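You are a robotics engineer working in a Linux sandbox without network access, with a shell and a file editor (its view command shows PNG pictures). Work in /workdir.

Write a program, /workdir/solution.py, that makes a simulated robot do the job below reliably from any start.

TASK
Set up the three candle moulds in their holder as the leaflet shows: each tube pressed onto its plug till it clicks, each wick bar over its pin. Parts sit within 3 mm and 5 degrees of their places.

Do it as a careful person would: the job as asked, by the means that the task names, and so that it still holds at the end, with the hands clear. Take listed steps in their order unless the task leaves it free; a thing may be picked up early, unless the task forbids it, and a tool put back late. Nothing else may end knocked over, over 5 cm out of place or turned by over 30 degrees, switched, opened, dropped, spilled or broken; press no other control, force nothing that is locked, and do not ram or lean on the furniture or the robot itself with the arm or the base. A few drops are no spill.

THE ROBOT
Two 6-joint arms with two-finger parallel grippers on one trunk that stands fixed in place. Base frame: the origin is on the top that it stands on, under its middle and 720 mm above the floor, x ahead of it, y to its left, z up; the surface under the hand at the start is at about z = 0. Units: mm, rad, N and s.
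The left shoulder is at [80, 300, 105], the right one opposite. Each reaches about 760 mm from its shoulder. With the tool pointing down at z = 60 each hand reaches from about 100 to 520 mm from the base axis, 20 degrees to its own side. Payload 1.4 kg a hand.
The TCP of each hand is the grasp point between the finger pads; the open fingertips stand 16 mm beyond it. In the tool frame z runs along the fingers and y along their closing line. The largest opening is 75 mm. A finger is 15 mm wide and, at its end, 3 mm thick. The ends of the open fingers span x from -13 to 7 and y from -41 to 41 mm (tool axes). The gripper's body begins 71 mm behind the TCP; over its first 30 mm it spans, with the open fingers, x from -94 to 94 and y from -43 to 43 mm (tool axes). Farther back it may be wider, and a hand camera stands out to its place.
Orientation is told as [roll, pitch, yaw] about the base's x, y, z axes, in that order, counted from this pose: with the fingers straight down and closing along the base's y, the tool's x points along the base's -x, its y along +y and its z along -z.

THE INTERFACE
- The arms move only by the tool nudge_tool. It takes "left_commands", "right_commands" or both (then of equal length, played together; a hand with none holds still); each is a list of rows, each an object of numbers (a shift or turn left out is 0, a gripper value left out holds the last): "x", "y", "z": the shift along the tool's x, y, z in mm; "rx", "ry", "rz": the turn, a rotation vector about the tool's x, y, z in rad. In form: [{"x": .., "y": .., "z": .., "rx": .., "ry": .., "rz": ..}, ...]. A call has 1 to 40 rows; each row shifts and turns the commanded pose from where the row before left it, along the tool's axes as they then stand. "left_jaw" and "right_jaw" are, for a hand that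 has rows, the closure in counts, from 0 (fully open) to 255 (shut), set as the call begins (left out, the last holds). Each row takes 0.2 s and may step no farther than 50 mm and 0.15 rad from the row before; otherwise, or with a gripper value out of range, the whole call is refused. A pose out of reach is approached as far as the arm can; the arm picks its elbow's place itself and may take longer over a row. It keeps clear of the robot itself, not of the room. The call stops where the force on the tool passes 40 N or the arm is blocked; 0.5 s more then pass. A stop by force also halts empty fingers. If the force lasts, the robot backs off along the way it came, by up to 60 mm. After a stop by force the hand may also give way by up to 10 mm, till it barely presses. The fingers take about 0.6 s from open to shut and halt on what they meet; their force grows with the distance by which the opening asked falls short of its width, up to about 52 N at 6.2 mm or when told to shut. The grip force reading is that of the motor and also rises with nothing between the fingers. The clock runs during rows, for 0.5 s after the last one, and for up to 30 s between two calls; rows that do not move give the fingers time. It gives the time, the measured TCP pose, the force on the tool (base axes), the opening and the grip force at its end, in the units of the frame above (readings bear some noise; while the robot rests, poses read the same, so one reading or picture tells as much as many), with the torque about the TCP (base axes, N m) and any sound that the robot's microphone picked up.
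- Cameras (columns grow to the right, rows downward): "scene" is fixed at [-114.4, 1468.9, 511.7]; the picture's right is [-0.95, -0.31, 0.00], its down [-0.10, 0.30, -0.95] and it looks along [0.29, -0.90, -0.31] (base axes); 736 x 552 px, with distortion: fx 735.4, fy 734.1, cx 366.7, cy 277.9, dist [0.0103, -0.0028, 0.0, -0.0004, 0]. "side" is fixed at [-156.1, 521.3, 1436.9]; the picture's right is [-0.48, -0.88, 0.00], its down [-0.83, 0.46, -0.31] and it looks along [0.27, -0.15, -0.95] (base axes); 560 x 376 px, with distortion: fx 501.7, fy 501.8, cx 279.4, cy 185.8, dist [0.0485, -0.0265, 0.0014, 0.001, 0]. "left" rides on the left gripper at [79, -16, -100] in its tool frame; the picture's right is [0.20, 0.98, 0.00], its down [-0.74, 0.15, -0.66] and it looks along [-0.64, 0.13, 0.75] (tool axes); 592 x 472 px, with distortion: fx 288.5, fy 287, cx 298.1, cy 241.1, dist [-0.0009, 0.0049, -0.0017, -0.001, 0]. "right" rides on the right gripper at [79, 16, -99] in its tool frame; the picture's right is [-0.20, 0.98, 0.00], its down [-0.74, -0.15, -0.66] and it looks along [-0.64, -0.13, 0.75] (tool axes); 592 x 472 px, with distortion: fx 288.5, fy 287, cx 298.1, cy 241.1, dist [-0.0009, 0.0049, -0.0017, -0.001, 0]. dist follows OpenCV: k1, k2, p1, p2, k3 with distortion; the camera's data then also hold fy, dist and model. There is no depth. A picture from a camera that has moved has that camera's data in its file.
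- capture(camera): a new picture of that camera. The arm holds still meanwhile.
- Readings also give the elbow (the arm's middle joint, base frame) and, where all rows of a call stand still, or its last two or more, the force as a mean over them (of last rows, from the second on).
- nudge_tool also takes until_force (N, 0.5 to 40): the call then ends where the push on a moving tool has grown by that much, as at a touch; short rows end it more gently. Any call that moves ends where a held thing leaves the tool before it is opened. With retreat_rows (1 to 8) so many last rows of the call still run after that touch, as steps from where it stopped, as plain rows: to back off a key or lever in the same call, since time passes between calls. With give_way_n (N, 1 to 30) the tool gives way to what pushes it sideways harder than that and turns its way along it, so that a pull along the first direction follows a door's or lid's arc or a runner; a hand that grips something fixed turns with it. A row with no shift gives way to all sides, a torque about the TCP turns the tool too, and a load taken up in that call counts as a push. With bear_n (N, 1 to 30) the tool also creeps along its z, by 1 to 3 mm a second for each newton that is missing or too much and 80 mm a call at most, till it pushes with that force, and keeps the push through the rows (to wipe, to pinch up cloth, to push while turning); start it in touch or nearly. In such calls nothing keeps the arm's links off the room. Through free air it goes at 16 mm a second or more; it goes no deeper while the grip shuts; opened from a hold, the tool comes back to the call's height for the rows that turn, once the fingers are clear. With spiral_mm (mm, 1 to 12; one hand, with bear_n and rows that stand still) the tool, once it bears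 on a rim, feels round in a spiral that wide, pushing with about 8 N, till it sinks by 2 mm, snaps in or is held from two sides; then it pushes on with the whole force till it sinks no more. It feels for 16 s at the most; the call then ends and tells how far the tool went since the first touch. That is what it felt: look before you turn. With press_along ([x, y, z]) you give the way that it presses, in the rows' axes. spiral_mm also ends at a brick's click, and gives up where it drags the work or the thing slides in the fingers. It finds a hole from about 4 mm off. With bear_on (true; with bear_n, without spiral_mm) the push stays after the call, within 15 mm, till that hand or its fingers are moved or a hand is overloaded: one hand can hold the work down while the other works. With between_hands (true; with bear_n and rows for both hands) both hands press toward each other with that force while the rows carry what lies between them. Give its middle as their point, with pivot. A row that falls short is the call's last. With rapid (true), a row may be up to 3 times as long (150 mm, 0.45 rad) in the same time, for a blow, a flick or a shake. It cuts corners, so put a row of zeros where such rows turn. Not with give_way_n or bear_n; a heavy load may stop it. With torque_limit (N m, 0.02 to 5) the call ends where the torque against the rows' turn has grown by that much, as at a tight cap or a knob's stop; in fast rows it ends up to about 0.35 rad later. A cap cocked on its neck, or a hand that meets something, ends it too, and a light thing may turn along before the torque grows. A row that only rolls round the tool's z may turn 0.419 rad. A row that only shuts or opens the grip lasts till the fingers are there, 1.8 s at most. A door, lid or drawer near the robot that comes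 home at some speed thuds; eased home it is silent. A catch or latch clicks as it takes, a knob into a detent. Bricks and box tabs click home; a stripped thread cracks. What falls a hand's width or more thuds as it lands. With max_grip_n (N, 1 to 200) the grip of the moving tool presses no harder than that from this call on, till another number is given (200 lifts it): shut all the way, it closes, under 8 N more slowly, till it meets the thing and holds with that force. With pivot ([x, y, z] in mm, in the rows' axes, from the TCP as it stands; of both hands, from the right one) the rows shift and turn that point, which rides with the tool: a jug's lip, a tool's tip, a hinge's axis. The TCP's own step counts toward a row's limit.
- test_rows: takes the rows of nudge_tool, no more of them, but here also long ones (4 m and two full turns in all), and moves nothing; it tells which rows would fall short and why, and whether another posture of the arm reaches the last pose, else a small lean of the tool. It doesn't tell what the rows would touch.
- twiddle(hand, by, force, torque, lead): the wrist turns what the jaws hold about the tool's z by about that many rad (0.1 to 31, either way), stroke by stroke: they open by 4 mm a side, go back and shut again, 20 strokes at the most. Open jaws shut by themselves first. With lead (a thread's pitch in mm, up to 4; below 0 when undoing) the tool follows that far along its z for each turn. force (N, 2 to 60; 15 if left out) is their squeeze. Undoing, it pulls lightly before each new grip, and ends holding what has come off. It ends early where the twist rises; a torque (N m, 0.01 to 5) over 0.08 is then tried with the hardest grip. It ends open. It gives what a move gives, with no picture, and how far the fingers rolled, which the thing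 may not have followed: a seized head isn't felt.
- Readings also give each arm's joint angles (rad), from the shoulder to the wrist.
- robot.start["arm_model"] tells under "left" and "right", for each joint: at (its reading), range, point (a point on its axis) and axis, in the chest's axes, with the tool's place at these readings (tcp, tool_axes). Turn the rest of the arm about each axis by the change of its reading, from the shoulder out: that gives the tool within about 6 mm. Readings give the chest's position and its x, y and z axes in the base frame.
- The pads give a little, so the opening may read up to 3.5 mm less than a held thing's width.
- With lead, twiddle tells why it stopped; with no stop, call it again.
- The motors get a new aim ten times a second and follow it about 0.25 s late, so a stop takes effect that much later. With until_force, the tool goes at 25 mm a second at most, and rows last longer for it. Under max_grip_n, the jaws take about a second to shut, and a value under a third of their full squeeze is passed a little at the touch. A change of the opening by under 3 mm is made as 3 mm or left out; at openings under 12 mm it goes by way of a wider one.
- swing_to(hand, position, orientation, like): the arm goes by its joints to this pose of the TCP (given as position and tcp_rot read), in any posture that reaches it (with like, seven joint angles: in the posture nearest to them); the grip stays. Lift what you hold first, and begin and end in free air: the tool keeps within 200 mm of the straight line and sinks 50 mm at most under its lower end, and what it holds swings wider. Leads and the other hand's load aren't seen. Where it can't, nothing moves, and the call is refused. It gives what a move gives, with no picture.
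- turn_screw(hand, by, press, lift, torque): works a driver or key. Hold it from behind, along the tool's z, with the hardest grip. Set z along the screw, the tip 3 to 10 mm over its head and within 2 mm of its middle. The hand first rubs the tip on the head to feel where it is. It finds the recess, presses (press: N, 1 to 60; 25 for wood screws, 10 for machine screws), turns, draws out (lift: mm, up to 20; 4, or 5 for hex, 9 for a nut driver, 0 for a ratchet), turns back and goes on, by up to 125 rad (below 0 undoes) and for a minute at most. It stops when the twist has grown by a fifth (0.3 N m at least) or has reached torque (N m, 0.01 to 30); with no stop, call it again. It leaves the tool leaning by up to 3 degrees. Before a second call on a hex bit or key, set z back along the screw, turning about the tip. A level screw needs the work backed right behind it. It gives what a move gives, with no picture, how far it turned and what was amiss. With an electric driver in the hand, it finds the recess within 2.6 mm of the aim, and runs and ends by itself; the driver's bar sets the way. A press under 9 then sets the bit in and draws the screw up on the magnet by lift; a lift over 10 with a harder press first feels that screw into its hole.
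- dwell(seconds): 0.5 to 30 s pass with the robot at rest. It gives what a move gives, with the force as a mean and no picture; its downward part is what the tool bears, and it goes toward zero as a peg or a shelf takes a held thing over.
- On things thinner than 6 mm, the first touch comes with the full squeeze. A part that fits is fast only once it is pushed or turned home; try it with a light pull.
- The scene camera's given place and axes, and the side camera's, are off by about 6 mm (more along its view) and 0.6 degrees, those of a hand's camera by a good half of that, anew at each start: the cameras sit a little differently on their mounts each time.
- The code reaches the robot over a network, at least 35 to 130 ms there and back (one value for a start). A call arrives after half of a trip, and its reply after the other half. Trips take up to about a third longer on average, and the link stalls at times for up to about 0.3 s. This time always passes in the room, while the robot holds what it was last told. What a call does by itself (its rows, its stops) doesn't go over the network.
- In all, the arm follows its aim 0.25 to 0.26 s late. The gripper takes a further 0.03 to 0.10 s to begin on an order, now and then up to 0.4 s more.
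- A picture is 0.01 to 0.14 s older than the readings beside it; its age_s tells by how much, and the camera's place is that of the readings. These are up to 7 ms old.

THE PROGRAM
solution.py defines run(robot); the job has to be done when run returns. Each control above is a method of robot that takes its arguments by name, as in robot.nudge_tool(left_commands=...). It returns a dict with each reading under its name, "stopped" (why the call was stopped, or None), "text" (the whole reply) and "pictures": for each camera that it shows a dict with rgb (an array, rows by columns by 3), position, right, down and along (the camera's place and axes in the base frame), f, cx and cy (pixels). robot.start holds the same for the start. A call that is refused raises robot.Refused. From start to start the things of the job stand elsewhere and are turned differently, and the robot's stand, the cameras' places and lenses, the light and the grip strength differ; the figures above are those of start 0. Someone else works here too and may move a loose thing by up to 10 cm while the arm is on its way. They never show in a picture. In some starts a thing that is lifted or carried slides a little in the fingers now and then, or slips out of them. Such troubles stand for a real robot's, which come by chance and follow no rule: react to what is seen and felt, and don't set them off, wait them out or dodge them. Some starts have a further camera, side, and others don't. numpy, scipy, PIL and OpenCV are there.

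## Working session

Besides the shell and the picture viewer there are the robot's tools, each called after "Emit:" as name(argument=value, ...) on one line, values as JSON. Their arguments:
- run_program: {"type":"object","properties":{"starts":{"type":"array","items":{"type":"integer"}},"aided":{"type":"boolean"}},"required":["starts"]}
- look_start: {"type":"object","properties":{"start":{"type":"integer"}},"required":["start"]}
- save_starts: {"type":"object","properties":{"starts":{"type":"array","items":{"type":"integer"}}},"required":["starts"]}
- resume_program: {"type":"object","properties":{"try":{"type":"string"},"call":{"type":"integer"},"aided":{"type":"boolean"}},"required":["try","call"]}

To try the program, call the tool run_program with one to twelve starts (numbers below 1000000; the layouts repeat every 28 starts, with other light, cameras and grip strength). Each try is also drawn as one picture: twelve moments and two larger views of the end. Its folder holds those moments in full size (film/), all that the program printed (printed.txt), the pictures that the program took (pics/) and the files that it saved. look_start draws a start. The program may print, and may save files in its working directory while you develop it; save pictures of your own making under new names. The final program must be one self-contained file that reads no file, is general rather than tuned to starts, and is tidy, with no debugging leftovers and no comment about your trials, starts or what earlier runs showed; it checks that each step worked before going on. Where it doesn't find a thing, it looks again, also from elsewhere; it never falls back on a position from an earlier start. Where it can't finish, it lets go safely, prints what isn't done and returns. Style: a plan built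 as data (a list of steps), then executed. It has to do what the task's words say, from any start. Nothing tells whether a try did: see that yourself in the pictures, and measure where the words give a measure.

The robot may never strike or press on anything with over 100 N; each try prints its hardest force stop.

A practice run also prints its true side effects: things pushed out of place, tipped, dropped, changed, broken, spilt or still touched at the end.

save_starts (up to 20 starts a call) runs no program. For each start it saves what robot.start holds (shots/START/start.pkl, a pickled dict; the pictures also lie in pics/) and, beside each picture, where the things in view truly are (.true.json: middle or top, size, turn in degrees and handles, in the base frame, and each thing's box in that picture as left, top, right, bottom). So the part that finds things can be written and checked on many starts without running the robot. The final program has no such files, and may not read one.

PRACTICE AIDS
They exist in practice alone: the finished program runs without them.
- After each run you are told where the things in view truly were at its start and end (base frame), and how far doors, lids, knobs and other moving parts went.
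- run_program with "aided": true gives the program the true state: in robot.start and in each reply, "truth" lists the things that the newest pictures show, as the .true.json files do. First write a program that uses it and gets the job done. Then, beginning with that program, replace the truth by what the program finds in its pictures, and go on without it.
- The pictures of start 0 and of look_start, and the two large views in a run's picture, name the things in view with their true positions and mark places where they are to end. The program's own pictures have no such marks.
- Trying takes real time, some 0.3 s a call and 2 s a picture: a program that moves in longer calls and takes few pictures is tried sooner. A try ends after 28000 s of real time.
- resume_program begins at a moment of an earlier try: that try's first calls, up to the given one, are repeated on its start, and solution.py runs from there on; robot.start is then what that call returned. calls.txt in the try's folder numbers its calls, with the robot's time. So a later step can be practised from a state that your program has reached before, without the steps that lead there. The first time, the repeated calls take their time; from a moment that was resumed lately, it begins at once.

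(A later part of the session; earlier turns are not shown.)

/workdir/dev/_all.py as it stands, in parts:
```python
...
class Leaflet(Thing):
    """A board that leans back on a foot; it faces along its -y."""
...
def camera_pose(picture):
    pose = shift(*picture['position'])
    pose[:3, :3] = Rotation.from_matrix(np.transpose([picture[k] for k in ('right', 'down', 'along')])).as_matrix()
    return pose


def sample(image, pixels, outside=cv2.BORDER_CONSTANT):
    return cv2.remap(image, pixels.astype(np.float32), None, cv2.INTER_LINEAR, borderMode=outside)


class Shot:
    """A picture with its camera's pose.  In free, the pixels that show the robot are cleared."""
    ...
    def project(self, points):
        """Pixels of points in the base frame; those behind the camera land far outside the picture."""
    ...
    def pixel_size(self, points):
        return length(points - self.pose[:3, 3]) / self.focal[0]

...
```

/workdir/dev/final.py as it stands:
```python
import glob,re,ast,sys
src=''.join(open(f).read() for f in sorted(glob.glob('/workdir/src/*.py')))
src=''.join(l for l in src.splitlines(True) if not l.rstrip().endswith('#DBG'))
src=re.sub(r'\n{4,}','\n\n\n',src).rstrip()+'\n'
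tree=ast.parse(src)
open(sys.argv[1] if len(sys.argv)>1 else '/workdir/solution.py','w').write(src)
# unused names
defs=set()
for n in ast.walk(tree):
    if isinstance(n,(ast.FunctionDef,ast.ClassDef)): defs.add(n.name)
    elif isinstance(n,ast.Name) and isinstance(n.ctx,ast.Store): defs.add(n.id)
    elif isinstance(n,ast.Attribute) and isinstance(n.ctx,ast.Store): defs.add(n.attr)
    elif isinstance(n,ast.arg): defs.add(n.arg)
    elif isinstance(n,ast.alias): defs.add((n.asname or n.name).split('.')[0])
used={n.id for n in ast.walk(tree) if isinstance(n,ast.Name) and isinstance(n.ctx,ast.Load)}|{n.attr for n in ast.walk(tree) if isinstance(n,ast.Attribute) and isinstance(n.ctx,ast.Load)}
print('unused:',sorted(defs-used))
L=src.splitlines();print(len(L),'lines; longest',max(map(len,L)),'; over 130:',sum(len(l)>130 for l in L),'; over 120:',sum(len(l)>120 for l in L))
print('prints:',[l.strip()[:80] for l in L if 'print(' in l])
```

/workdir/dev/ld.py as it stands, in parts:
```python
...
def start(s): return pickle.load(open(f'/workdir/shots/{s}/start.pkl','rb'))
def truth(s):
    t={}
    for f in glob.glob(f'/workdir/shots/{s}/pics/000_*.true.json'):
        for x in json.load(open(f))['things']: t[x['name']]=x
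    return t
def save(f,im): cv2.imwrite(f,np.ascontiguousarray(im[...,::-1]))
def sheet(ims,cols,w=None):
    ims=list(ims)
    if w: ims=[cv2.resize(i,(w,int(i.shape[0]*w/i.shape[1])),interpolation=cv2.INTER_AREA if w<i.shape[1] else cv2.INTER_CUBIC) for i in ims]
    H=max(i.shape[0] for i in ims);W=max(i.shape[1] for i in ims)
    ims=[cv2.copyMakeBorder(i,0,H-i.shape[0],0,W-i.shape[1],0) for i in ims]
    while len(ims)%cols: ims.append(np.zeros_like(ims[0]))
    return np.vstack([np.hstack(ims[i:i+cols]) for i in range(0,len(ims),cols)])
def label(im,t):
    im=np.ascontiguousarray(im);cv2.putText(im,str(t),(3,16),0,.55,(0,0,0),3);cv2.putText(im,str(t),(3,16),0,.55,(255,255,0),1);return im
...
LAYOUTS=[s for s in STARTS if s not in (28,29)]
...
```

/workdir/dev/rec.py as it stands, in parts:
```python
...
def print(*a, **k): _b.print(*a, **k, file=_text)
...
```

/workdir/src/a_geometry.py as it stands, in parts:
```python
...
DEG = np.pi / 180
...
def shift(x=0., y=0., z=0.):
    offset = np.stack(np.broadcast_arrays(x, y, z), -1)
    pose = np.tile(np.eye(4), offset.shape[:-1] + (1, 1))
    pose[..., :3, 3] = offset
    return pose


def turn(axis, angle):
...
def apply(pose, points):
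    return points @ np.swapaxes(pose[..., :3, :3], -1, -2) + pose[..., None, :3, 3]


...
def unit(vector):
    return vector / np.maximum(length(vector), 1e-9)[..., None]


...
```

Emit:
run_program(starts=[74,75,76,77,78,79,80,81,83,84,85,92])

```text
start 74: the program ran to its end; ended at 988 s after 452 calls; force stops 0; side effects: none; picture: runs/030_start74/film.png
truly, at the start (base frame, mm): slim mould plug middle [589.0, 21.0, 84.0], turned -69.0 degrees; short wick bar middle [293.0, 189.0, 9.0], turned 15.0 degrees; middle mould plug middle [780.0, 195.0, 69.0], turned -3.0 degrees; middle wick bar middle [527.0, 92.0, 9.0], turned -29.0 degrees; stout mould plug middle [746.0, -38.0, 54.0], turned -124.0 degrees; long wick bar middle [526.0, 222.0, 9.0], turned 169.0 degrees; slim mould tube middle [207.0, -205.0, 18.0], turned 91.0 degrees; middle mould tube middle [391.0, -96.0, 23.0], turned 2.0 degrees; stout mould tube middle [227.0, -56.0, 27.0], turned 15.0 degrees; leaflet middle [632.0, -250.0, 133.0], turned -180.0 degrees
truly, at the end (base frame, mm): slim mould plug middle [430.0, 20.0, 98.0], turned -127.0 degrees; short wick bar middle [431.0, 20.0, 160.0], turned 0.0 degrees; middle mould plug middle [345.0, 19.0, 83.0], turned 45.0 degrees; middle wick bar middle [345.0, 19.0, 130.0], turned 1.0 degrees; stout mould plug middle [254.0, 20.0, 68.0], turned -77.0 degrees; long wick bar middle [254.0, 20.0, 100.0], turned -180.0 degrees; slim mould tube middle [430.0, 20.0, 92.0], turned 149.0 degrees; middle mould tube middle [345.0, 19.0, 77.0], turned -2.0 degrees; stout mould tube middle [254.0, 20.0, 62.0], turned 88.0 degrees; leaflet middle [632.0, -250.0, 133.0], turned -180.0 degrees
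241 the middle tube is not seen where it should be
The three moulds are set up.
cpu 168

start 75: the program ran to its end; ended at 916 s after 415 calls; force stops 0; side effects: none; picture: runs/030_start75/film.png
truly, at the start (base frame, mm): slim mould plug middle [577.0, 505.0, 84.0], turned -123.0 degrees; short wick bar middle [389.0, -118.0, 9.0], turned -105.0 degrees; middle mould plug middle [508.0, 365.0, 69.0], turned -91.0 degrees; middle wick bar middle [480.0, 147.0, 9.0], turned 56.0 degrees; stout mould plug middle [336.0, 317.0, 54.0], turned -88.0 degrees; long wick bar middle [227.0, 258.0, 9.0], turned -46.0 degrees; slim mould tube middle [328.0, 53.0, 65.0], turned 112.0 degrees; middle mould tube middle [348.0, -24.0, 23.0], turned -126.0 degrees; stout mould tube middle [0.0, -130.0, 27.0], turned -166.0 degrees; leaflet middle [651.0, 43.0, 133.0], turned -128.0 degrees
truly, at the end (base frame, mm): slim mould plug middle [360.0, 177.0, 98.0], turned 148.0 degrees; short wick bar middle [360.0, 178.0, 160.0], turned -135.0 degrees; middle mould plug middle [300.0, 117.0, 83.0], turned -78.0 degrees; middle wick bar middle [299.0, 117.0, 130.0], turned 45.0 degrees; stout mould plug middle [237.0, 54.0, 68.0], turned 123.0 degrees; long wick bar middle [237.0, 53.0, 100.0], turned -135.0 degrees; slim mould tube middle [360.0, 177.0, 92.0], turned 157.0 degrees; middle mould tube middle [300.0, 117.0, 77.0], turned 30.0 degrees; stout mould tube middle [237.0, 54.0, 62.0], turned -173.0 degrees
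172 the stout tube has slipped out of the fingers
380 the short bar is not seen where it should be
The three moulds are set up.
cpu 154

start 76: the program ran to its end; ended at 892 s after 400 calls; force stops 0; side effects: none; picture: runs/030_start76/film.png
truly, at the start (base frame, mm): slim mould plug middle [577.0, 179.0, 84.0], turned 92.0 degrees; short wick bar middle [255.0, 196.0, 9.0], turned 78.0 degrees; middle mould plug middle [636.0, 390.0, 69.0], turned 145.0 degrees; middle wick bar middle [303.0, 366.0, 9.0], turned 41.0 degrees; stout mould plug middle [589.0, 315.0, 54.0], turned -122.0 degrees; long wick bar middle [412.0, 23.0, 9.0], turned -84.0 degrees; slim mould tube middle [333.0, -65.0, 18.0], turned -137.0 degrees; middle mould tube middle [187.0, -7.0, 23.0], turned 105.0 degrees; stout mould tube middle [337.0, -208.0, 27.0], turned -150.0 degrees; leaflet middle [670.0, 37.0, 133.0], turned -136.0 degrees
truly, at the end (base frame, mm): slim mould plug middle [432.0, 176.0, 98.0], turned 138.0 degrees; short wick bar middle [431.0, 176.0, 160.0], turned -135.0 degrees; middle mould plug middle [370.0, 117.0, 83.0], turned 23.0 degrees; middle wick bar middle [370.0, 118.0, 130.0], turned 44.0 degrees; stout mould plug middle [308.0, 52.0, 68.0], turned 131.0 degrees; long wick bar middle [309.0, 52.0, 100.0], turned -135.0 degrees; slim mould tube middle [432.0, 176.0, 92.0], turned -105.0 degrees; middle mould tube middle [370.0, 117.0, 77.0], turned 30.0 degrees; stout mould tube middle [308.0, 52.0, 62.0], turned 160.0 degrees
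312 the long bar is not seen where it should be
The three moulds are set up.
cpu 136

start 77: the program ran to its end; ended at 848 s after 396 calls; force stops 0; side effects: none; picture: runs/030_start77/film.png
truly, at the start (base frame, mm): slim mould plug middle [267.0, 374.0, 84.0], turned -91.0 degrees; short wick bar middle [343.0, -45.0, 9.0], turned 91.0 degrees; middle mould plug middle [465.0, 285.0, 69.0], turned -46.0 degrees; middle wick bar middle [231.0, 195.0, 9.0], turned 121.0 degrees; stout mould plug middle [622.0, 377.0, 54.0], turned 138.0 degrees; long wick bar middle [457.0, 126.0, 9.0], turned -95.0 degrees; slim mould tube middle [247.0, -179.0, 18.0], turned -78.0 degrees; middle mould tube middle [299.0, -115.0, 23.0], turned -44.0 degrees; stout mould tube middle [110.0, -37.0, 27.0], turned 155.0 degrees; leaflet middle [606.0, -13.0, 133.0], turned -139.0 degrees
truly, at the end (base frame, mm): slim mould plug middle [362.0, 177.0, 98.0], turned -151.0 degrees; short wick bar middle [361.0, 177.0, 160.0], turned 45.0 degrees; middle mould plug middle [299.0, 117.0, 83.0], turned -151.0 degrees; middle wick bar middle [299.0, 117.0, 130.0], turned 45.0 degrees; stout mould plug middle [237.0, 54.0, 68.0], turned 19.0 degrees; long wick bar middle [238.0, 54.0, 100.0], turned -135.0 degrees; slim mould tube middle [362.0, 177.0, 92.0], turned -75.0 degrees; middle mould tube middle [299.0, 117.0, 77.0], turned 105.0 degrees; stout mould tube middle [237.0, 54.0, 62.0], turned -29.0 degrees
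312 the long bar is not seen where it should be
The three moulds are set up.
cpu 139

start 78: the program ran to its end; ended at 927 s after 421 calls; force stops 0; side effects: none; picture: runs/030_start78/film.png
truly, at the start (base frame, mm): slim mould plug middle [623.0, 441.0, 84.0], turned -58.0 degrees; short wick bar middle [419.0, 278.0, 9.0], turned -157.0 degrees; middle mould plug middle [557.0, 127.0, 69.0], turned -40.0 degrees; middle wick bar middle [137.0, 133.0, 9.0], turned -81.0 degrees; stout mould plug middle [544.0, 286.0, 54.0], turned -127.0 degrees; long wick bar middle [160.0, -5.0, 9.0], turned 10.0 degrees; slim mould tube middle [334.0, -77.0, 18.0], turned 23.0 degrees; middle mould tube middle [318.0, -204.0, 23.0], turned -116.0 degrees; stout mould tube middle [276.0, 309.0, 27.0], turned -46.0 degrees; leaflet middle [653.0, -32.0, 133.0], turned -123.0 degrees
truly, at the end (base frame, mm): slim mould plug middle [432.0, 177.0, 98.0], turned -137.0 degrees; short wick bar middle [432.0, 178.0, 160.0], turned -135.0 degrees; middle mould plug middle [371.0, 117.0, 83.0], turned -126.0 degrees; middle wick bar middle [371.0, 116.0, 130.0], turned -135.0 degrees; stout mould plug middle [307.0, 52.0, 68.0], turned 123.0 degrees; long wick bar middle [306.0, 52.0, 100.0], turned -135.0 degrees; slim mould tube middle [432.0, 177.0, 92.0], turned -120.0 degrees; middle mould tube middle [371.0, 117.0, 77.0], turned 75.0 degrees; stout mould tube middle [307.0, 52.0, 62.0], turned 180.0 degrees
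The three moulds are set up.
cpu 141

start 79: the program ran to its end; ended at 755 s after 358 calls; force stops 0; side effects: none; picture: runs/030_start79/film.png
truly, at the start (base frame, mm): slim mould plug middle [436.0, 400.0, 84.0], turned -5.0 degrees; short wick bar middle [398.0, -42.0, 9.0], turned 58.0 degrees; middle mould plug middle [360.0, 351.0, 69.0], turned -155.0 degrees; middle wick bar middle [542.0, 220.0, 9.0], turned -90.0 degrees; stout mould plug middle [656.0, 358.0, 54.0], turned -35.0 degrees; long wick bar middle [534.0, 419.0, 9.0], turned 94.0 degrees; slim mould tube middle [159.0, 188.0, 18.0], turned 124.0 degrees; middle mould tube middle [145.0, -16.0, 23.0], turned -120.0 degrees; stout mould tube middle [278.0, 284.0, 27.0], turned 89.0 degrees; leaflet middle [683.0, 61.0, 133.0], turned -126.0 degrees
truly, at the end (base frame, mm): slim mould plug middle [430.0, 248.0, 98.0], turned -53.0 degrees; short wick bar middle [430.0, 249.0, 160.0], turned 45.0 degrees; middle mould plug middle [370.0, 187.0, 83.0], turned -172.0 degrees; middle wick bar middle [369.0, 188.0, 130.0], turned 45.0 degrees; stout mould plug middle [308.0, 124.0, 68.0], turned -16.0 degrees; long wick bar middle [309.0, 124.0, 100.0], turned 45.0 degrees; slim mould tube middle [430.0, 248.0, 92.0], turned -1.0 degrees; middle mould tube middle [370.0, 187.0, 77.0], turned 75.0 degrees; stout mould tube middle [308.0, 124.0, 62.0], turned -149.0 degrees
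The three moulds are set up.
cpu 123

start 80: the program ran to its end; ended at 900 s after 416 calls; force stops 0; side effects: none; picture: runs/030_start80/film.png
truly, at the start (base frame, mm): slim mould plug middle [634.0, 216.0, 84.0], turned 155.0 degrees; short wick bar middle [356.0, 239.0, 9.0], turned -121.0 degrees; middle mould plug middle [543.0, 331.0, 69.0], turned -45.0 degrees; middle wick bar middle [408.0, 307.0, 9.0], turned -84.0 degrees; stout mould plug middle [334.0, 497.0, 54.0], turned 64.0 degrees; long wick bar middle [493.0, 94.0, 9.0], turned 146.0 degrees; slim mould tube middle [416.0, 8.0, 18.0], turned -87.0 degrees; middle mould tube middle [232.0, 169.0, 50.0], turned -53.0 degrees; stout mould tube middle [142.0, 113.0, 27.0], turned -143.0 degrees; leaflet middle [707.0, 3.0, 133.0], turned -130.0 degrees
truly, at the end (base frame, mm): slim mould plug middle [466.0, 212.0, 98.0], turned 81.0 degrees; short wick bar middle [465.0, 212.0, 160.0], turned -135.0 degrees; middle mould plug middle [407.0, 151.0, 83.0], turned 0.0 degrees; middle wick bar middle [406.0, 150.0, 130.0], turned -135.0 degrees; stout mould plug middle [343.0, 88.0, 68.0], turned -41.0 degrees; long wick bar middle [344.0, 88.0, 100.0], turned 45.0 degrees; slim mould tube middle [466.0, 212.0, 92.0], turned -86.0 degrees; middle mould tube middle [407.0, 151.0, 77.0], turned 67.0 degrees; stout mould tube middle [343.0, 88.0, 62.0], turned -36.0 degrees
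The three moulds are set up.
cpu 177

start 81: the program ran to its end; ended at 979 s after 450 calls; force stops 0; side effects: none; picture: runs/030_start81/film.png
truly, at the start (base frame, mm): slim mould plug middle [526.0, 72.0, 84.0], turned 31.0 degrees; short wick bar middle [437.0, -33.0, 9.0], turned -66.0 degrees; middle mould plug middle [649.0, 362.0, 69.0], turned 130.0 degrees; middle wick bar middle [177.0, 137.0, 9.0], turned -177.0 degrees; stout mould plug middle [437.0, 311.0, 54.0], turned 7.0 degrees; long wick bar middle [597.0, 286.0, 9.0], turned -139.0 degrees; slim mould tube middle [301.0, 238.0, 18.0], turned -77.0 degrees; middle mould tube middle [301.0, -50.0, 23.0], turned -2.0 degrees; stout mould tube middle [217.0, 41.0, 27.0], turned 81.0 degrees
truly, at the end (base frame, mm): slim mould plug middle [467.0, 213.0, 98.0], turned 92.0 degrees; short wick bar middle [467.0, 214.0, 160.0], turned -135.0 degrees; middle mould plug middle [406.0, 153.0, 83.0], turned 174.0 degrees; middle wick bar middle [406.0, 154.0, 130.0], turned 45.0 degrees; stout mould plug middle [342.0, 89.0, 68.0], turned 53.0 degrees; long wick bar middle [342.0, 88.0, 100.0], turned -135.0 degrees; slim mould tube middle [467.0, 213.0, 92.0], turned -165.0 degrees; middle mould tube middle [406.0, 153.0, 77.0], turned 112.0 degrees; stout mould tube middle [342.0, 89.0, 62.0], turned -90.0 degrees
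249 the middle tube has slipped out of the fingers
The three moulds are set up.
cpu 157

start 83: the program ran to its end; ended at 852 s after 394 calls; force stops 0; side effects: none; picture: runs/030_start83/film.png
truly, at the start (base frame, mm): slim mould plug middle [259.0, 9.0, 84.0], turned 111.0 degrees; short wick bar middle [385.0, -315.0, 9.0], turned 119.0 degrees; middle mould plug middle [169.0, -142.0, 69.0], turned 81.0 degrees; middle wick bar middle [379.0, -71.0, 9.0], turned 169.0 degrees; stout mould plug middle [198.0, 150.0, 54.0], turned -84.0 degrees; long wick bar middle [106.0, -447.0, 9.0], turned -177.0 degrees; slim mould tube middle [413.0, -425.0, 18.0], turned -166.0 degrees; middle mould tube middle [307.0, -581.0, 23.0], turned 172.0 degrees; stout mould tube middle [242.0, -435.0, 28.0], turned -80.0 degrees; leaflet middle [576.0, 30.0, 133.0], turned -80.0 degrees
truly, at the end (base frame, mm): slim mould plug middle [279.0, -170.0, 98.0], turned 86.0 degrees; short wick bar middle [278.0, -170.0, 160.0], turned 90.0 degrees; middle mould plug middle [279.0, -256.0, 83.0], turned 36.0 degrees; middle wick bar middle [279.0, -255.0, 130.0], turned 91.0 degrees; stout mould plug middle [279.0, -345.0, 68.0], turned 156.0 degrees; long wick bar middle [279.0, -346.0, 100.0], turned 90.0 degrees; slim mould tube middle [279.0, -170.0, 92.0], turned 60.0 degrees; middle mould tube middle [279.0, -256.0, 77.0], turned -165.0 degrees; stout mould tube middle [279.0, -345.0, 62.0], turned 148.0 degrees; flower block middle [225.0, 835.0, 9.0], turned -90.0 degrees
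362 the short bar is not seen where it should be
The three moulds are set up.
cpu 151

start 84: the program ran to its end; ended at 877 s after 394 calls; force stops 0; side effects: none; picture: runs/030_start84/film.png
truly, at the start (base frame, mm): slim mould plug middle [138.0, 511.0, 84.0], turned -177.0 degrees; short wick bar middle [174.0, 145.0, 9.0], turned -10.0 degrees; middle mould plug middle [278.0, 545.0, 69.0], turned -50.0 degrees; middle wick bar middle [200.0, 301.0, 9.0], turned -161.0 degrees; stout mould plug middle [304.0, 676.0, 54.0], turned 160.0 degrees; long wick bar middle [438.0, 82.0, 9.0], turned 37.0 degrees; slim mould tube middle [203.0, 59.0, 18.0], turned 148.0 degrees; middle mould tube middle [420.0, 286.0, 23.0], turned -69.0 degrees; stout mould tube middle [402.0, -235.0, 27.0], turned -11.0 degrees; leaflet middle [615.0, 466.0, 133.0], turned -85.0 degrees
truly, at the end (base frame, mm): slim mould plug middle [329.0, 280.0, 98.0], turned 110.0 degrees; short wick bar middle [329.0, 280.0, 160.0], turned 89.0 degrees; middle mould plug middle [330.0, 196.0, 83.0], turned -167.0 degrees; middle wick bar middle [329.0, 196.0, 130.0], turned 90.0 degrees; stout mould plug middle [329.0, 106.0, 68.0], turned -17.0 degrees; long wick bar middle [329.0, 106.0, 100.0], turned -90.0 degrees; slim mould tube middle [329.0, 280.0, 92.0], turned 166.0 degrees; middle mould tube middle [330.0, 196.0, 77.0], turned 120.0 degrees; stout mould tube middle [329.0, 106.0, 62.0], turned -180.0 degrees
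The three moulds are set up.
cpu 150

start 85: the program ran to its end; ended at 976 s after 445 calls; force stops 0; side effects: none; picture: runs/030_start85/film.png
truly, at the start (base frame, mm): slim mould plug middle [408.0, 297.0, 84.0], turned 94.0 degrees; short wick bar middle [18.0, -122.0, 9.0], turned -105.0 degrees; middle mould plug middle [591.0, 427.0, 69.0], turned -46.0 degrees; middle wick bar middle [255.0, 300.0, 9.0], turned -121.0 degrees; stout mould plug middle [422.0, -31.0, 54.0], turned -170.0 degrees; long wick bar middle [565.0, 199.0, 9.0], turned -5.0 degrees; slim mould tube middle [341.0, -164.0, 18.0], turned 156.0 degrees; middle mould tube middle [173.0, -80.0, 23.0], turned 40.0 degrees; stout mould tube middle [232.0, 149.0, 27.0], turned -152.0 degrees; leaflet middle [742.0, 40.0, 133.0], turned -129.0 degrees
truly, at the end (base frame, mm): slim mould plug middle [432.0, 177.0, 98.0], turned 34.0 degrees; short wick bar middle [431.0, 177.0, 160.0], turned 45.0 degrees; middle mould plug middle [371.0, 117.0, 83.0], turned -140.0 degrees; middle wick bar middle [371.0, 117.0, 130.0], turned -135.0 degrees; stout mould plug middle [307.0, 53.0, 68.0], turned -146.0 degrees; long wick bar middle [308.0, 53.0, 100.0], turned -135.0 degrees; slim mould tube middle [432.0, 177.0, 92.0], turned -75.0 degrees; middle mould tube middle [371.0, 117.0, 77.0], turned 31.0 degrees; stout mould tube middle [307.0, 53.0, 62.0], turned -135.0 degrees
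The three moulds are set up.
cpu 161

start 92: the program ran to its end; ended at 940 s after 428 calls; force stops 0; side effects: none; picture: runs/030_start92/film.png
truly, at the start (base frame, mm): slim mould plug middle [757.0, -38.0, 84.0], turned -39.0 degrees; short wick bar middle [364.0, -180.0, 9.0], turned -110.0 degrees; middle mould plug middle [487.0, 145.0, 69.0], turned 54.0 degrees; middle wick bar middle [166.0, 40.0, 9.0], turned 25.0 degrees; stout mould plug middle [633.0, 120.0, 54.0], turned 53.0 degrees; long wick bar middle [31.0, -152.0, 9.0], turned -98.0 degrees; slim mould tube middle [114.0, -79.0, 18.0], turned -90.0 degrees; middle mould tube middle [-72.0, -116.0, 23.0], turned 107.0 degrees; stout mould tube middle [227.0, -142.0, 27.0], turned 12.0 degrees; leaflet middle [628.0, -276.0, 133.0], turned 169.0 degrees
truly, at the end (base frame, mm): slim mould plug middle [379.0, -31.0, 98.0], turned -55.0 degrees; short wick bar middle [379.0, -30.0, 160.0], turned 0.0 degrees; middle mould plug middle [294.0, -31.0, 83.0], turned 55.0 degrees; middle wick bar middle [295.0, -30.0, 130.0], turned -1.0 degrees; stout mould plug middle [204.0, -31.0, 68.0], turned -64.0 degrees; long wick bar middle [205.0, -31.0, 100.0], turned -180.0 degrees; slim mould tube middle [379.0, -31.0, 92.0], turned -136.0 degrees; middle mould tube middle [294.0, -31.0, 77.0], turned -33.0 degrees; stout mould tube middle [204.0, -31.0, 62.0], turned 167.0 degrees
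231 the middle tube is not seen where it should be
The three moulds are set up.
cpu 158
```

```bash
cd /workdir; for s in 74 75 76 77 83 92; do echo == $s; grep -B2 -A3 "not seen" runs/030_start$s/dbg.txt | cut -c1-170; done; cat > dev/l1.py <<'E'
from ld import *
ims=[]
for s in LAYOUTS:
    t=truth(s)
    if 'leaflet' not in t: print('no leaflet',s);continue
    pose=shift(*t['leaflet']['centre'][:2])@turn(Z,t['leaflet']['yaw']*DEG)@shift(y=-96)@turn(X,Leaflet.slope)
    best=None
    for n,p in start(s)['pictures'].items():
        sh=Shot(p,camera_pose(p));u,v=np.meshgrid(np.arange(-220,220,1.1),np.arange(310,-10,-1.1));pts=apply(pose,np.dstack([u,v,0*u]).reshape(-1,3)).reshape(*u.shape,3)
        px=sh.project(pts);q=sample(sh.free,px).mean()**3*max(0,unit(sh.pose[:3,3]-pts.mean((0,1)))@pose[:3,2])/sh.pixel_size(pts.mean((0,1)))**2
        if best is None or q>best[0]: best=q,sample(sh.rgb,px)
    ims.append(label(best[1],s))
save('pics/a.png',sheet(ims,5))
E
OMP_NUM_THREADS=1 python3 dev/l1.py
```

```text
== 74
235 move middle tube left w 46.0 hold [3.06 0.   2.57] -50 from [395.57 -93.82  23.  ] to [420. 160.  50.] False (30, 11)
    see middle tube 0.54 -1.2 [ 34.88 -15.26   6.41   0.18   1.79 -20.06]
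241 Trouble in the step "press the middle tube onto its plug": the middle tube is not seen where it should be
    inspect middle tube [('middle tube', 0.86), ('slim tube', 0.57)] [0.2  0.63]
244 move middle tube left w 46.0 hold [2.68 0.   2.97] -42 from [470.42 -78.8   23.  ] to [420. 160.  50.] False (30, 12)
    see middle tube 0.77 13.0 [-2.64 -1.93 -0.72 -0.03  0.21 -0.36]
== 75
374 move short bar left w 54.0 hold [-0.   -5.   20.66] 30 from [ 389.24 -117.07    0.  ] to [361.09 178.09 153.  ] True (16, 16)
    see short bar 0.3 -5.9 [16.68  4.23 10.01 -0.28  0.62 -5.84]
380 Trouble in the step "lay the short bar over its pin": the short bar is not seen where it should be
    inspect short bar [('short bar', 0.87)] [-0.75 -0.69]
382 move short bar left w 54.0 hold [-0.   -4.23 21.06] 25 from [363.75 -33.11   0.  ] to [361.09 178.09 153.  ] True (15, 15)
    see short bar 0.88 11.5 [ 0.16  0.21 -0.78 -0.03 -0.2  -0.07]
== 76
306 move long bar right w 14.0 hold [-4.23  0.   24.06] 25 from [411.26  25.02   0.  ] to [309.33  53.73  93.  ] True (17, 17)
    see long bar 0.42 -2.9 [-17.99  12.78   2.43   0.45   0.28  -5.01]
312 Trouble in the step "lay the long bar over its pin": the long bar is not seen where it should be
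   missing ['long bar']
    inspect long bar [('long bar', 0.96), ('middle bar', 0.83), ('short bar', 0.78)] [-1.27  1.21]
317 move long bar right w 14.0 hold [-2.59  0.   24.66] 15 from [390.65 -49.41   0.  ] to [309.33  53.73  93.  ] True (16, 16)
== 77
306 move long bar left w 14.0 hold [-1.74  0.   24.85] 10 from [458.34 126.28   0.  ] to [238.7   52.72  93.  ] True (18, 18)
    see long bar 0.14 -5.4 [-0.35  0.47 -0.57 -0.   -0.02  4.58]
312 Trouble in the step "lay the long bar over its pin": the long bar is not seen where it should be
    inspect long bar [('long bar', 0.94), ('middle bar', 0.83), ('short bar', 0.77)] [ 0.06 -0.01]
315 move long bar left w 14.0 hold [ 1.74  0.   24.85] -10 from [526.73 111.21   0.  ] to [238.7   52.72  93.  ] True (23, 23)
    see long bar 0.94 10.6 [ 0.54  2.58 -0.37 -0.    0.63  0.65]
== 83
    see short bar 0.96 5.7 [ 0.26  0.46 -1.42 -1.92  2.23  0.6 ]
    see short bar 0.14 -5.3 [ 8.68  3.54  0.31  0.   -0.01 -0.91]
362 Trouble in the step "lay the short bar over its pin": the short bar is not seen where it should be
    inspect short bar [('short bar', 0.93)] [0.64 1.86]
365 move short bar right w 54.0 hold [-0.   -2.59 21.66] 15 from [ 364.67 -371.24    0.  ] to [ 280.8  -169.92  153.  ] True (18, 18)
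    see short bar 0.91 12.3 [ 0.55  1.88 -0.2   0.07 -0.16  0.14]
== 92
225 move middle tube right w 46.0 hold [3.06 0.   2.57] -50 from [ -71.64 -118.65   23.  ] to [ 240. -200.   50.] False (27, 11)
    see middle tube 0.13 -11.6 [-11.28   0.63   2.59  -0.39  -0.12  -0.73]
231 Trouble in the step "press the middle tube onto its plug": the middle tube is not seen where it should be
    inspect middle tube [('middle tube', 0.94), ('slim tube', 0.55)] [0.51 0.42]
234 move middle tube right w 46.0 hold [ 3.39  0.   12.12] -58 from [ -66.14 -172.9    23.  ] to [ 240. -200.   50.] False (28, 13)
    see middle tube 0.93 19.0 [-1.79 -0.27  2.83  0.09  0.03  0.23]
no leaflet 2
no leaflet 10
no leaflet 25
```

View /workdir/pics/a.png

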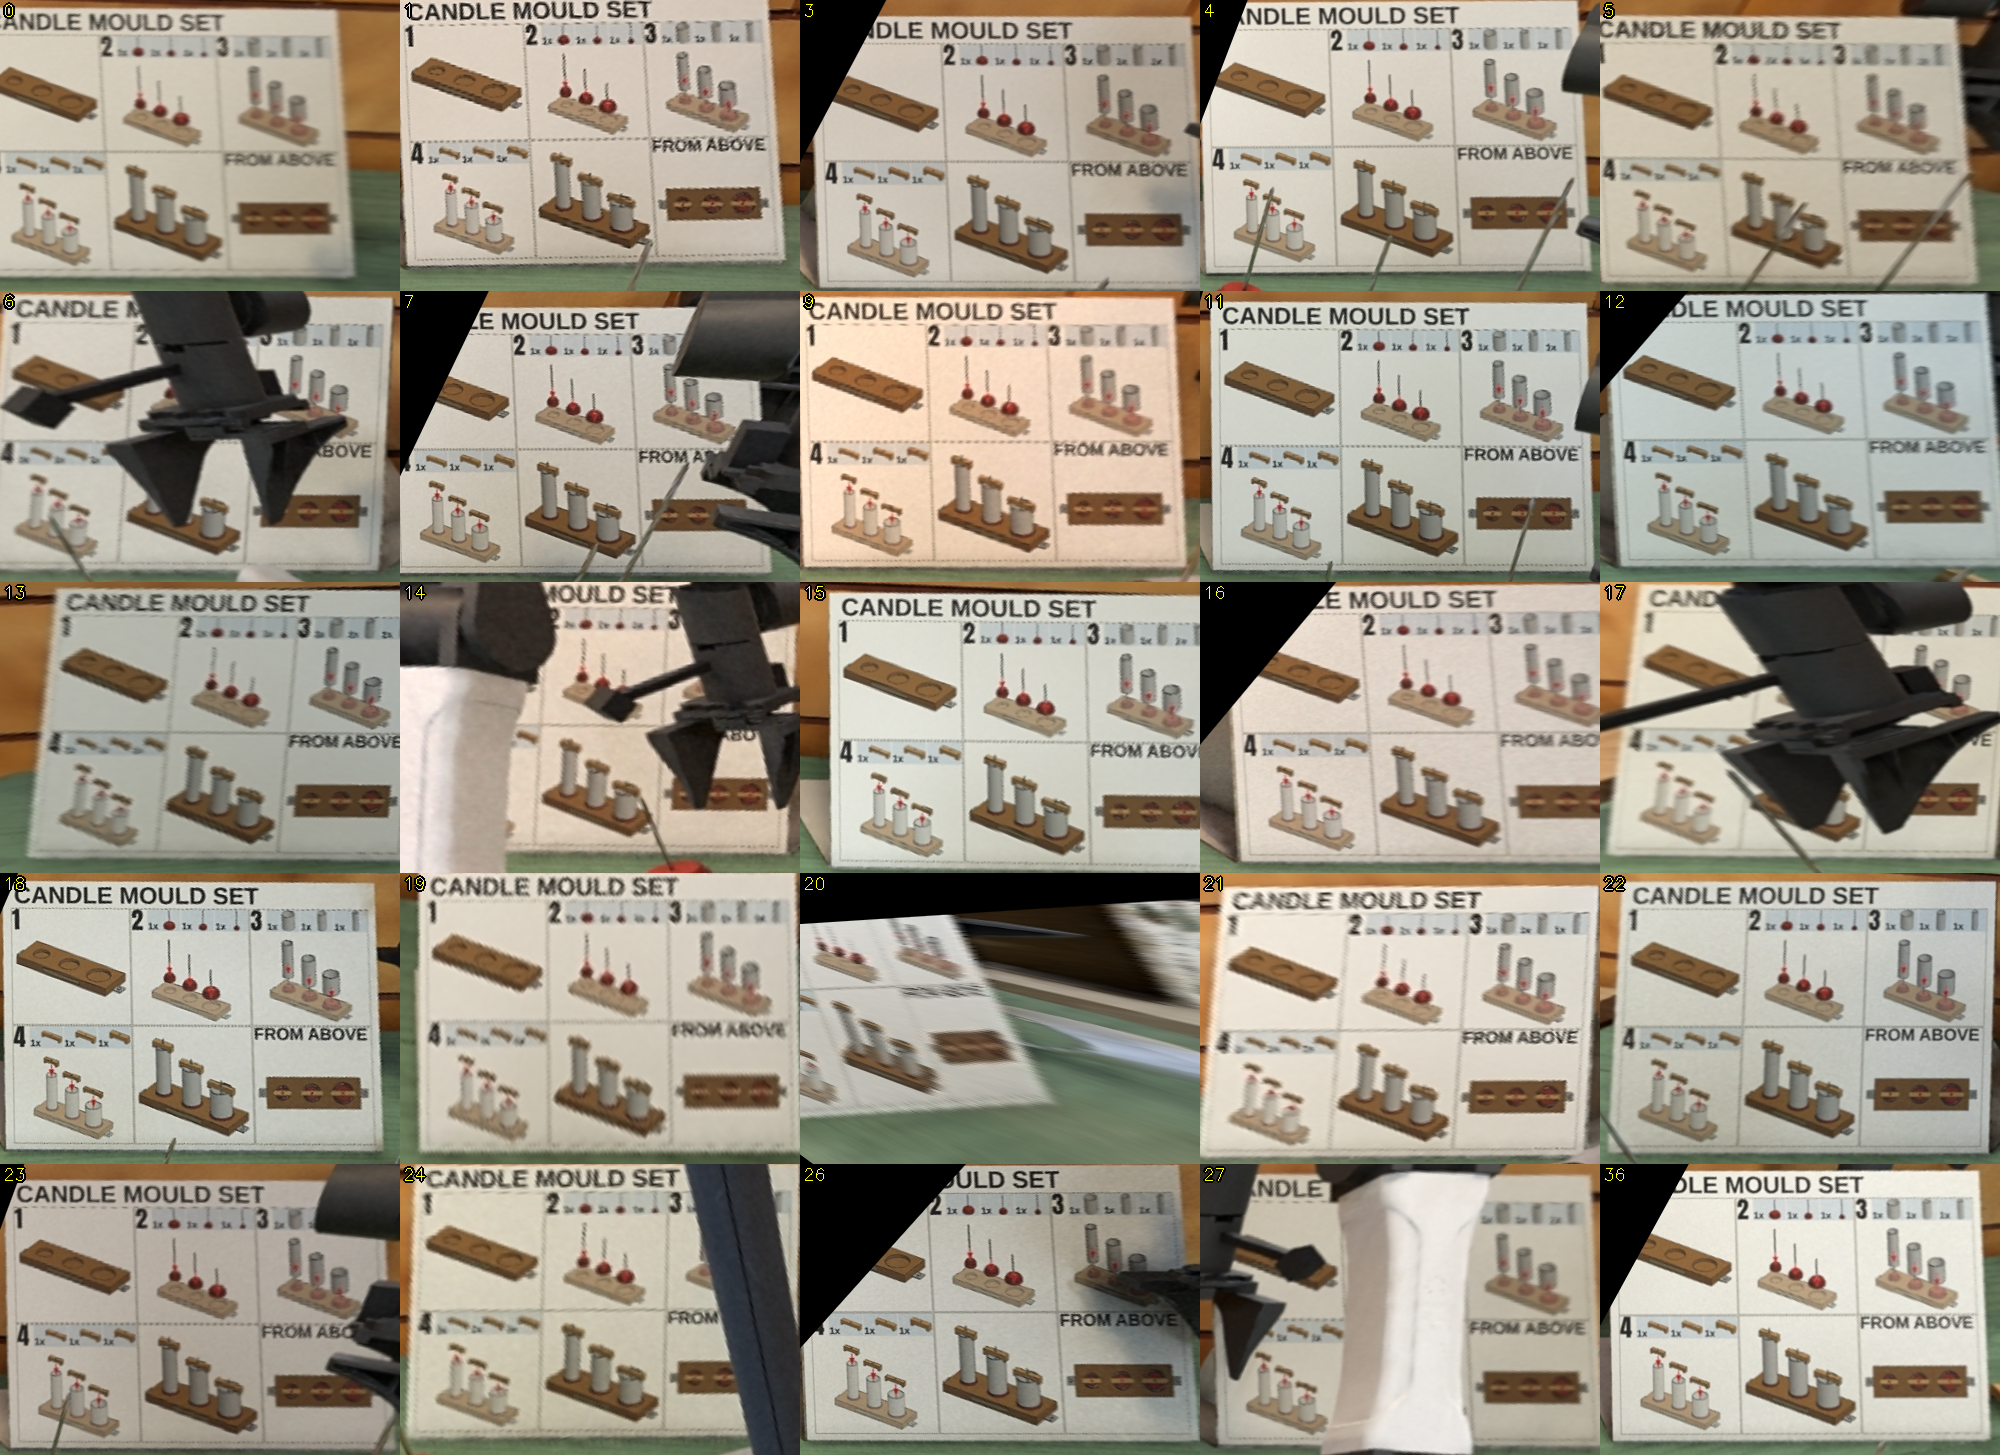

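```bash
cd /workdir; python3 dev/final.py /tmp/final.py; awk 'length>120 && !/#DBG$/ {print FILENAME":"FNR": "$0}' src/*.py | sed 's/^src\///; s/_[a-z]*\.py//'
```

```text
unused: ['_', 'run']
2159 lines; longest 141 ; over 130: 11 ; over 120: 56
prints: ['print(f\'Trouble in the step "{step.aim}": {trouble}\')', "print('Not done:', '; '.join(step.aim for step in plan[:-1] or plan))", "print('The three moulds are set up.')"]
b:67:     rows = [(14.5, -5, 3), (8, -12, 4), (0, -19, 5.5), (-9, -28, 7), (-19, -37, 11), (-31, -49, 16), (-44, -62, 22), (-57, -82, 25)]
b:76:                      + [beads((-44, 0, -120), (-44, 0, -165), 35, 3), beads((-5, 0, -116), (62, -14 * side, -118), 11, 5),
c:73:         return np.vstack([apply(thing.seat, thing.edges(apply(inverse(thing.seat), eye[None])[0])) for thing in self.things])
c:102:         """The fingers close on the frame's z axis, this far beyond the TCP, and lean away from the camera by the tilt."""
c:109:         return Holds(*(column[room > 3] for column in (poses, np.full(len(poses), width), costs + cost, seat_costs + cost)))
c:165:         self.solids = [cylinder(radius, 0, FLANGE), cylinder(radius - 4.5, FLANGE, 20), cylinder(radius - 6, 20, SPIGOT),
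c:197:         self.holds = joined(self.holds_across(2 * self.tube_radius, np.arange(self.half - 20, -4, -10.), range(-90, 91, 8), 4),
c:198:                             self.holds_across(2 * self.tube_radius, [0, self.half - 20], range(-90, 91, 15), 12, cost=12))
c:213:         return np.vstack([ring(self.tube_radius - wall, z, 48) for z in (-self.half, self.half) for wall in (0, TUBE_WALL)]
c:235:         lines = [((a[0], side, a[1]), (b[0], side, b[1])) for side in (-y, y) for a, b in zip(profile, np.roll(profile, 1, 0))]
c:247:         holds = [self.holds_across(BAR_HEIGHT, [0], tilts, 15, shift(self.span / 2 - 5, 0, BAR_HEIGHT / 2) @ turn(X, roll), 3)
c:249:         holds += [self.holds_across(BAR_WIDTH, [0], tilts, 15, shift(end * (self.span / 2 - 9), 0, 12 - 2 * abs(end)), 3)
d:85:         seen = np.vstack([seen[(seen[:, 0] < -.03) & (seen[:, 1] < -.1) & (seen[:, 1] > -.42)], [(-.16, -.25, 4.8)] * 30])
d:135:         offset = offsets[best[1]] + .25 * np.clip((before - after)[best] / np.minimum((before + after - 2 * at)[best], -1e-6), -1, 1)
d:147:         lines = ramp(step, .025, .08) * (step >= sample(step, pixels + normal)) * (step >= sample(step, pixels - normal))
d:185:             motion, information = least_squares(residual, motion, spread * max(1, length(motion / spread) / 2.5), reach / 2.5)
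d:248:             hit, near, seen = (cv2.matchTemplate(a, b, cv2.TM_CCORR) for a, b in ((patch, inside), (patch, around), (window, inside)))
d:259:         for reach, headings in ((30 + np.ptp(part.hull(), axis=0).max() / 5, np.arange(0, 180, 12)), (14, np.arange(-8, 9, 4))):
d:271:         hit, near, seen = (cv2.matchTemplate(a, b, cv2.TM_CCORR) for a, b in ((glint, rim), (glint, beside), (window, rim)))
d:290:         weight = sample(free, pixels) * np.clip((shot.pose[Z, 3] - height) / (size * shot.focal[0]), 0, 1) / np.maximum(size, 1.2) ** 2
e:8: ERROR_SPREAD = np.r_[np.array([.6, .6, .7, 2.5, 2.5, 4]) * DEG, SAG / 3 + 1e-6, MOUNT_SPREAD, 1.5, 1.5, 1.5, .004, .006, 1e-6]
e:133:                                           orientation=reply[f'{self.name}_tcp_rot'], like=reply[f'{self.name}_joint angles']))
f:16:         self.is_free, self.trees = is_free, [[end[None]] for end in ends]  # a tree lists the stops from its root to each node
f:25:         """Goes toward each goal from the tree's nearest node.  Gives the stops on these ways, and which of them arrive."""
f:129:         """Postures to head for: the latest stops, perches, and others above the ends, near them, between them and anywhere."""
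f:134:         joints = np.vstack([lifted, usual[:8], along * ends[0] + (1 - along) * ends[1] + noise, self.postures(arm, count // 4)])
f:177:         solids = MAST + FEET + [solid for each in self.arms for solid in each.solids(each.joints)[:2 if each is arm else None]]
g:74:         self.sightings[shot] = Sighting(inverse(shot.pose) @ fit.pose, inverse(np.linalg.cholesky(covariance)), fit.count)
h:43:         arm.home_swing, arm.is_home = swings[np.argmax(self.scene.clearance(arm, arm.perch(swings), arm.opening) > 30)], False
h:70:             low, high = np.percentile((cells - scene.holder.pose[:2, 3]) @ scene.holder.pose[:2, :2], [.3, 99.7], axis=0)
h:72:             scene.walls = [box((-2e3, y, -1e3), (2e3, y + 500, 2e3)).at(scene.holder.pose) for y in (low[Y] - 530, high[Y] + 30)]
h:143:         worth = np.array([sample(free, shot.project(around)[None]).mean() ** 2 * np.sqrt(max(unit(shot.pose[:3, 3] - point)[Z], 0))
h:161:         """The pixels of a shot in which to seek these parts.  Fallen ones may lie in front of the holder and the plugs."""
h:171:                  for find in self.identify(part, place, shots, frees) if part.pose is None or not part.shows_rim_only(find.pose)]
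h:175:             if score > .6 and not any(part.colour == other.part.colour and apart(pose, other.pose) < 35 for other in claimed):
h:183:         if self.clue is not None and length(self.clue[:2] - seat[:2, 3]) < 80 and all(thing.is_seated for thing in part.base.things):
h:186:             if fit.support > .68 and fit.merit > 5 and (part.colour != RED or shot.overlap(part, [fit.pose], shot.free)[0] > .4):
h:218:         worth = scene.view(arm, joints, points[::3], 220.).mean(1) ** 3 * scene.in_sight(arm, joints, points.mean(0), [part])
h:219:         worth *= 2 + scene.view(arm, joints, points.mean(0) + ring(90, 0, 12)[:, 0]).mean(1) - length(noise * LEVERS) / 400
i:59:         ways = arm.joints_for(np.stack([tools, tools @ shift(z=-part.back_off), shift(z=stop.lift / 2) @ tools, shift(z=stop.lift) @ tools]))
i:61:         shyness = sum(15 * np.exp(-(stride(ways[0], joints) / 200) ** 2) for each, joints in self.shunned if each is arm)
i:66:             cost[left] += 7 * ~self.scene.in_sight(arm, ways[0, left], (stop.pose @ part.tip)[:3, 3], [part, *part.base.things])
i:71:                 room = self.scene.clearance(arm, ways[:, tried].reshape(-1, 6), opening, skip=[part]).reshape(4, -1).min(0)
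i:73:                 offer[tried] = only(room + daring > 1, 24 / (np.clip(room, 0, 20) + 1) + 24 / (opening - width) - 4 * np.minimum(room, 0))
i:117:         for stage, enough in zip([goals] + self.table_stops(part, part.rests), itertools.chain([22], itertools.repeat(50))):
i:128:                 best = Move(arms[k], holds.poses[hold], holds.widths[hold], tables[0][k][1][hold], tables[to][k][1][hold], stops[to])
j:7: FEELERS = [(0, 0)] * 3 + [(radius * np.cos(2.4 * k), radius * np.sin(2.4 * k)) for k in range(13) for radius in [.5 * (k + 2) ** .5]]
j:9:                     for angle in np.linspace(0, 10, 61)])  # a tilt that goes round, under which a disc centres itself in a hole
j:26:         others = self.scene.solids(getattr(thing, 'things', [thing])) + (held.solids_at(shot.tool @ held.grip) if held else [])
j:35:         """Finds how the part sits between the fingers.  That it has slid down or swung is believed only on good grounds."""
j:42:             fits = [shot.fit(part, shift(*drop * down) @ pose, IN_HAND, others, shot.tool, (5, 3, 2)) for drop in range(5, 41, 5)]
j:53:         spread = IN_SEAT if self.planner.is_near_seat(part, pose) else PROPPED / 2 if part.is_propped(pose) else NEARLY_KNOWN
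j:144:         near = [other for other in scene.parts if other is not part and not other.is_seated and apart(other.pose, part.pose) < 170]
j:155:         """Lines the held part up and lowers it lightly, again and again until it enters.  Gives its pose in the seat."""
j:191:         """Aims below the seat by as much as the joints give under a growing force along the tube, and lets go after the click.
k:24:     """Tries a step, each time with empty hands, until it works or its tries are used up.  No fault ends the job unsafely."""
```

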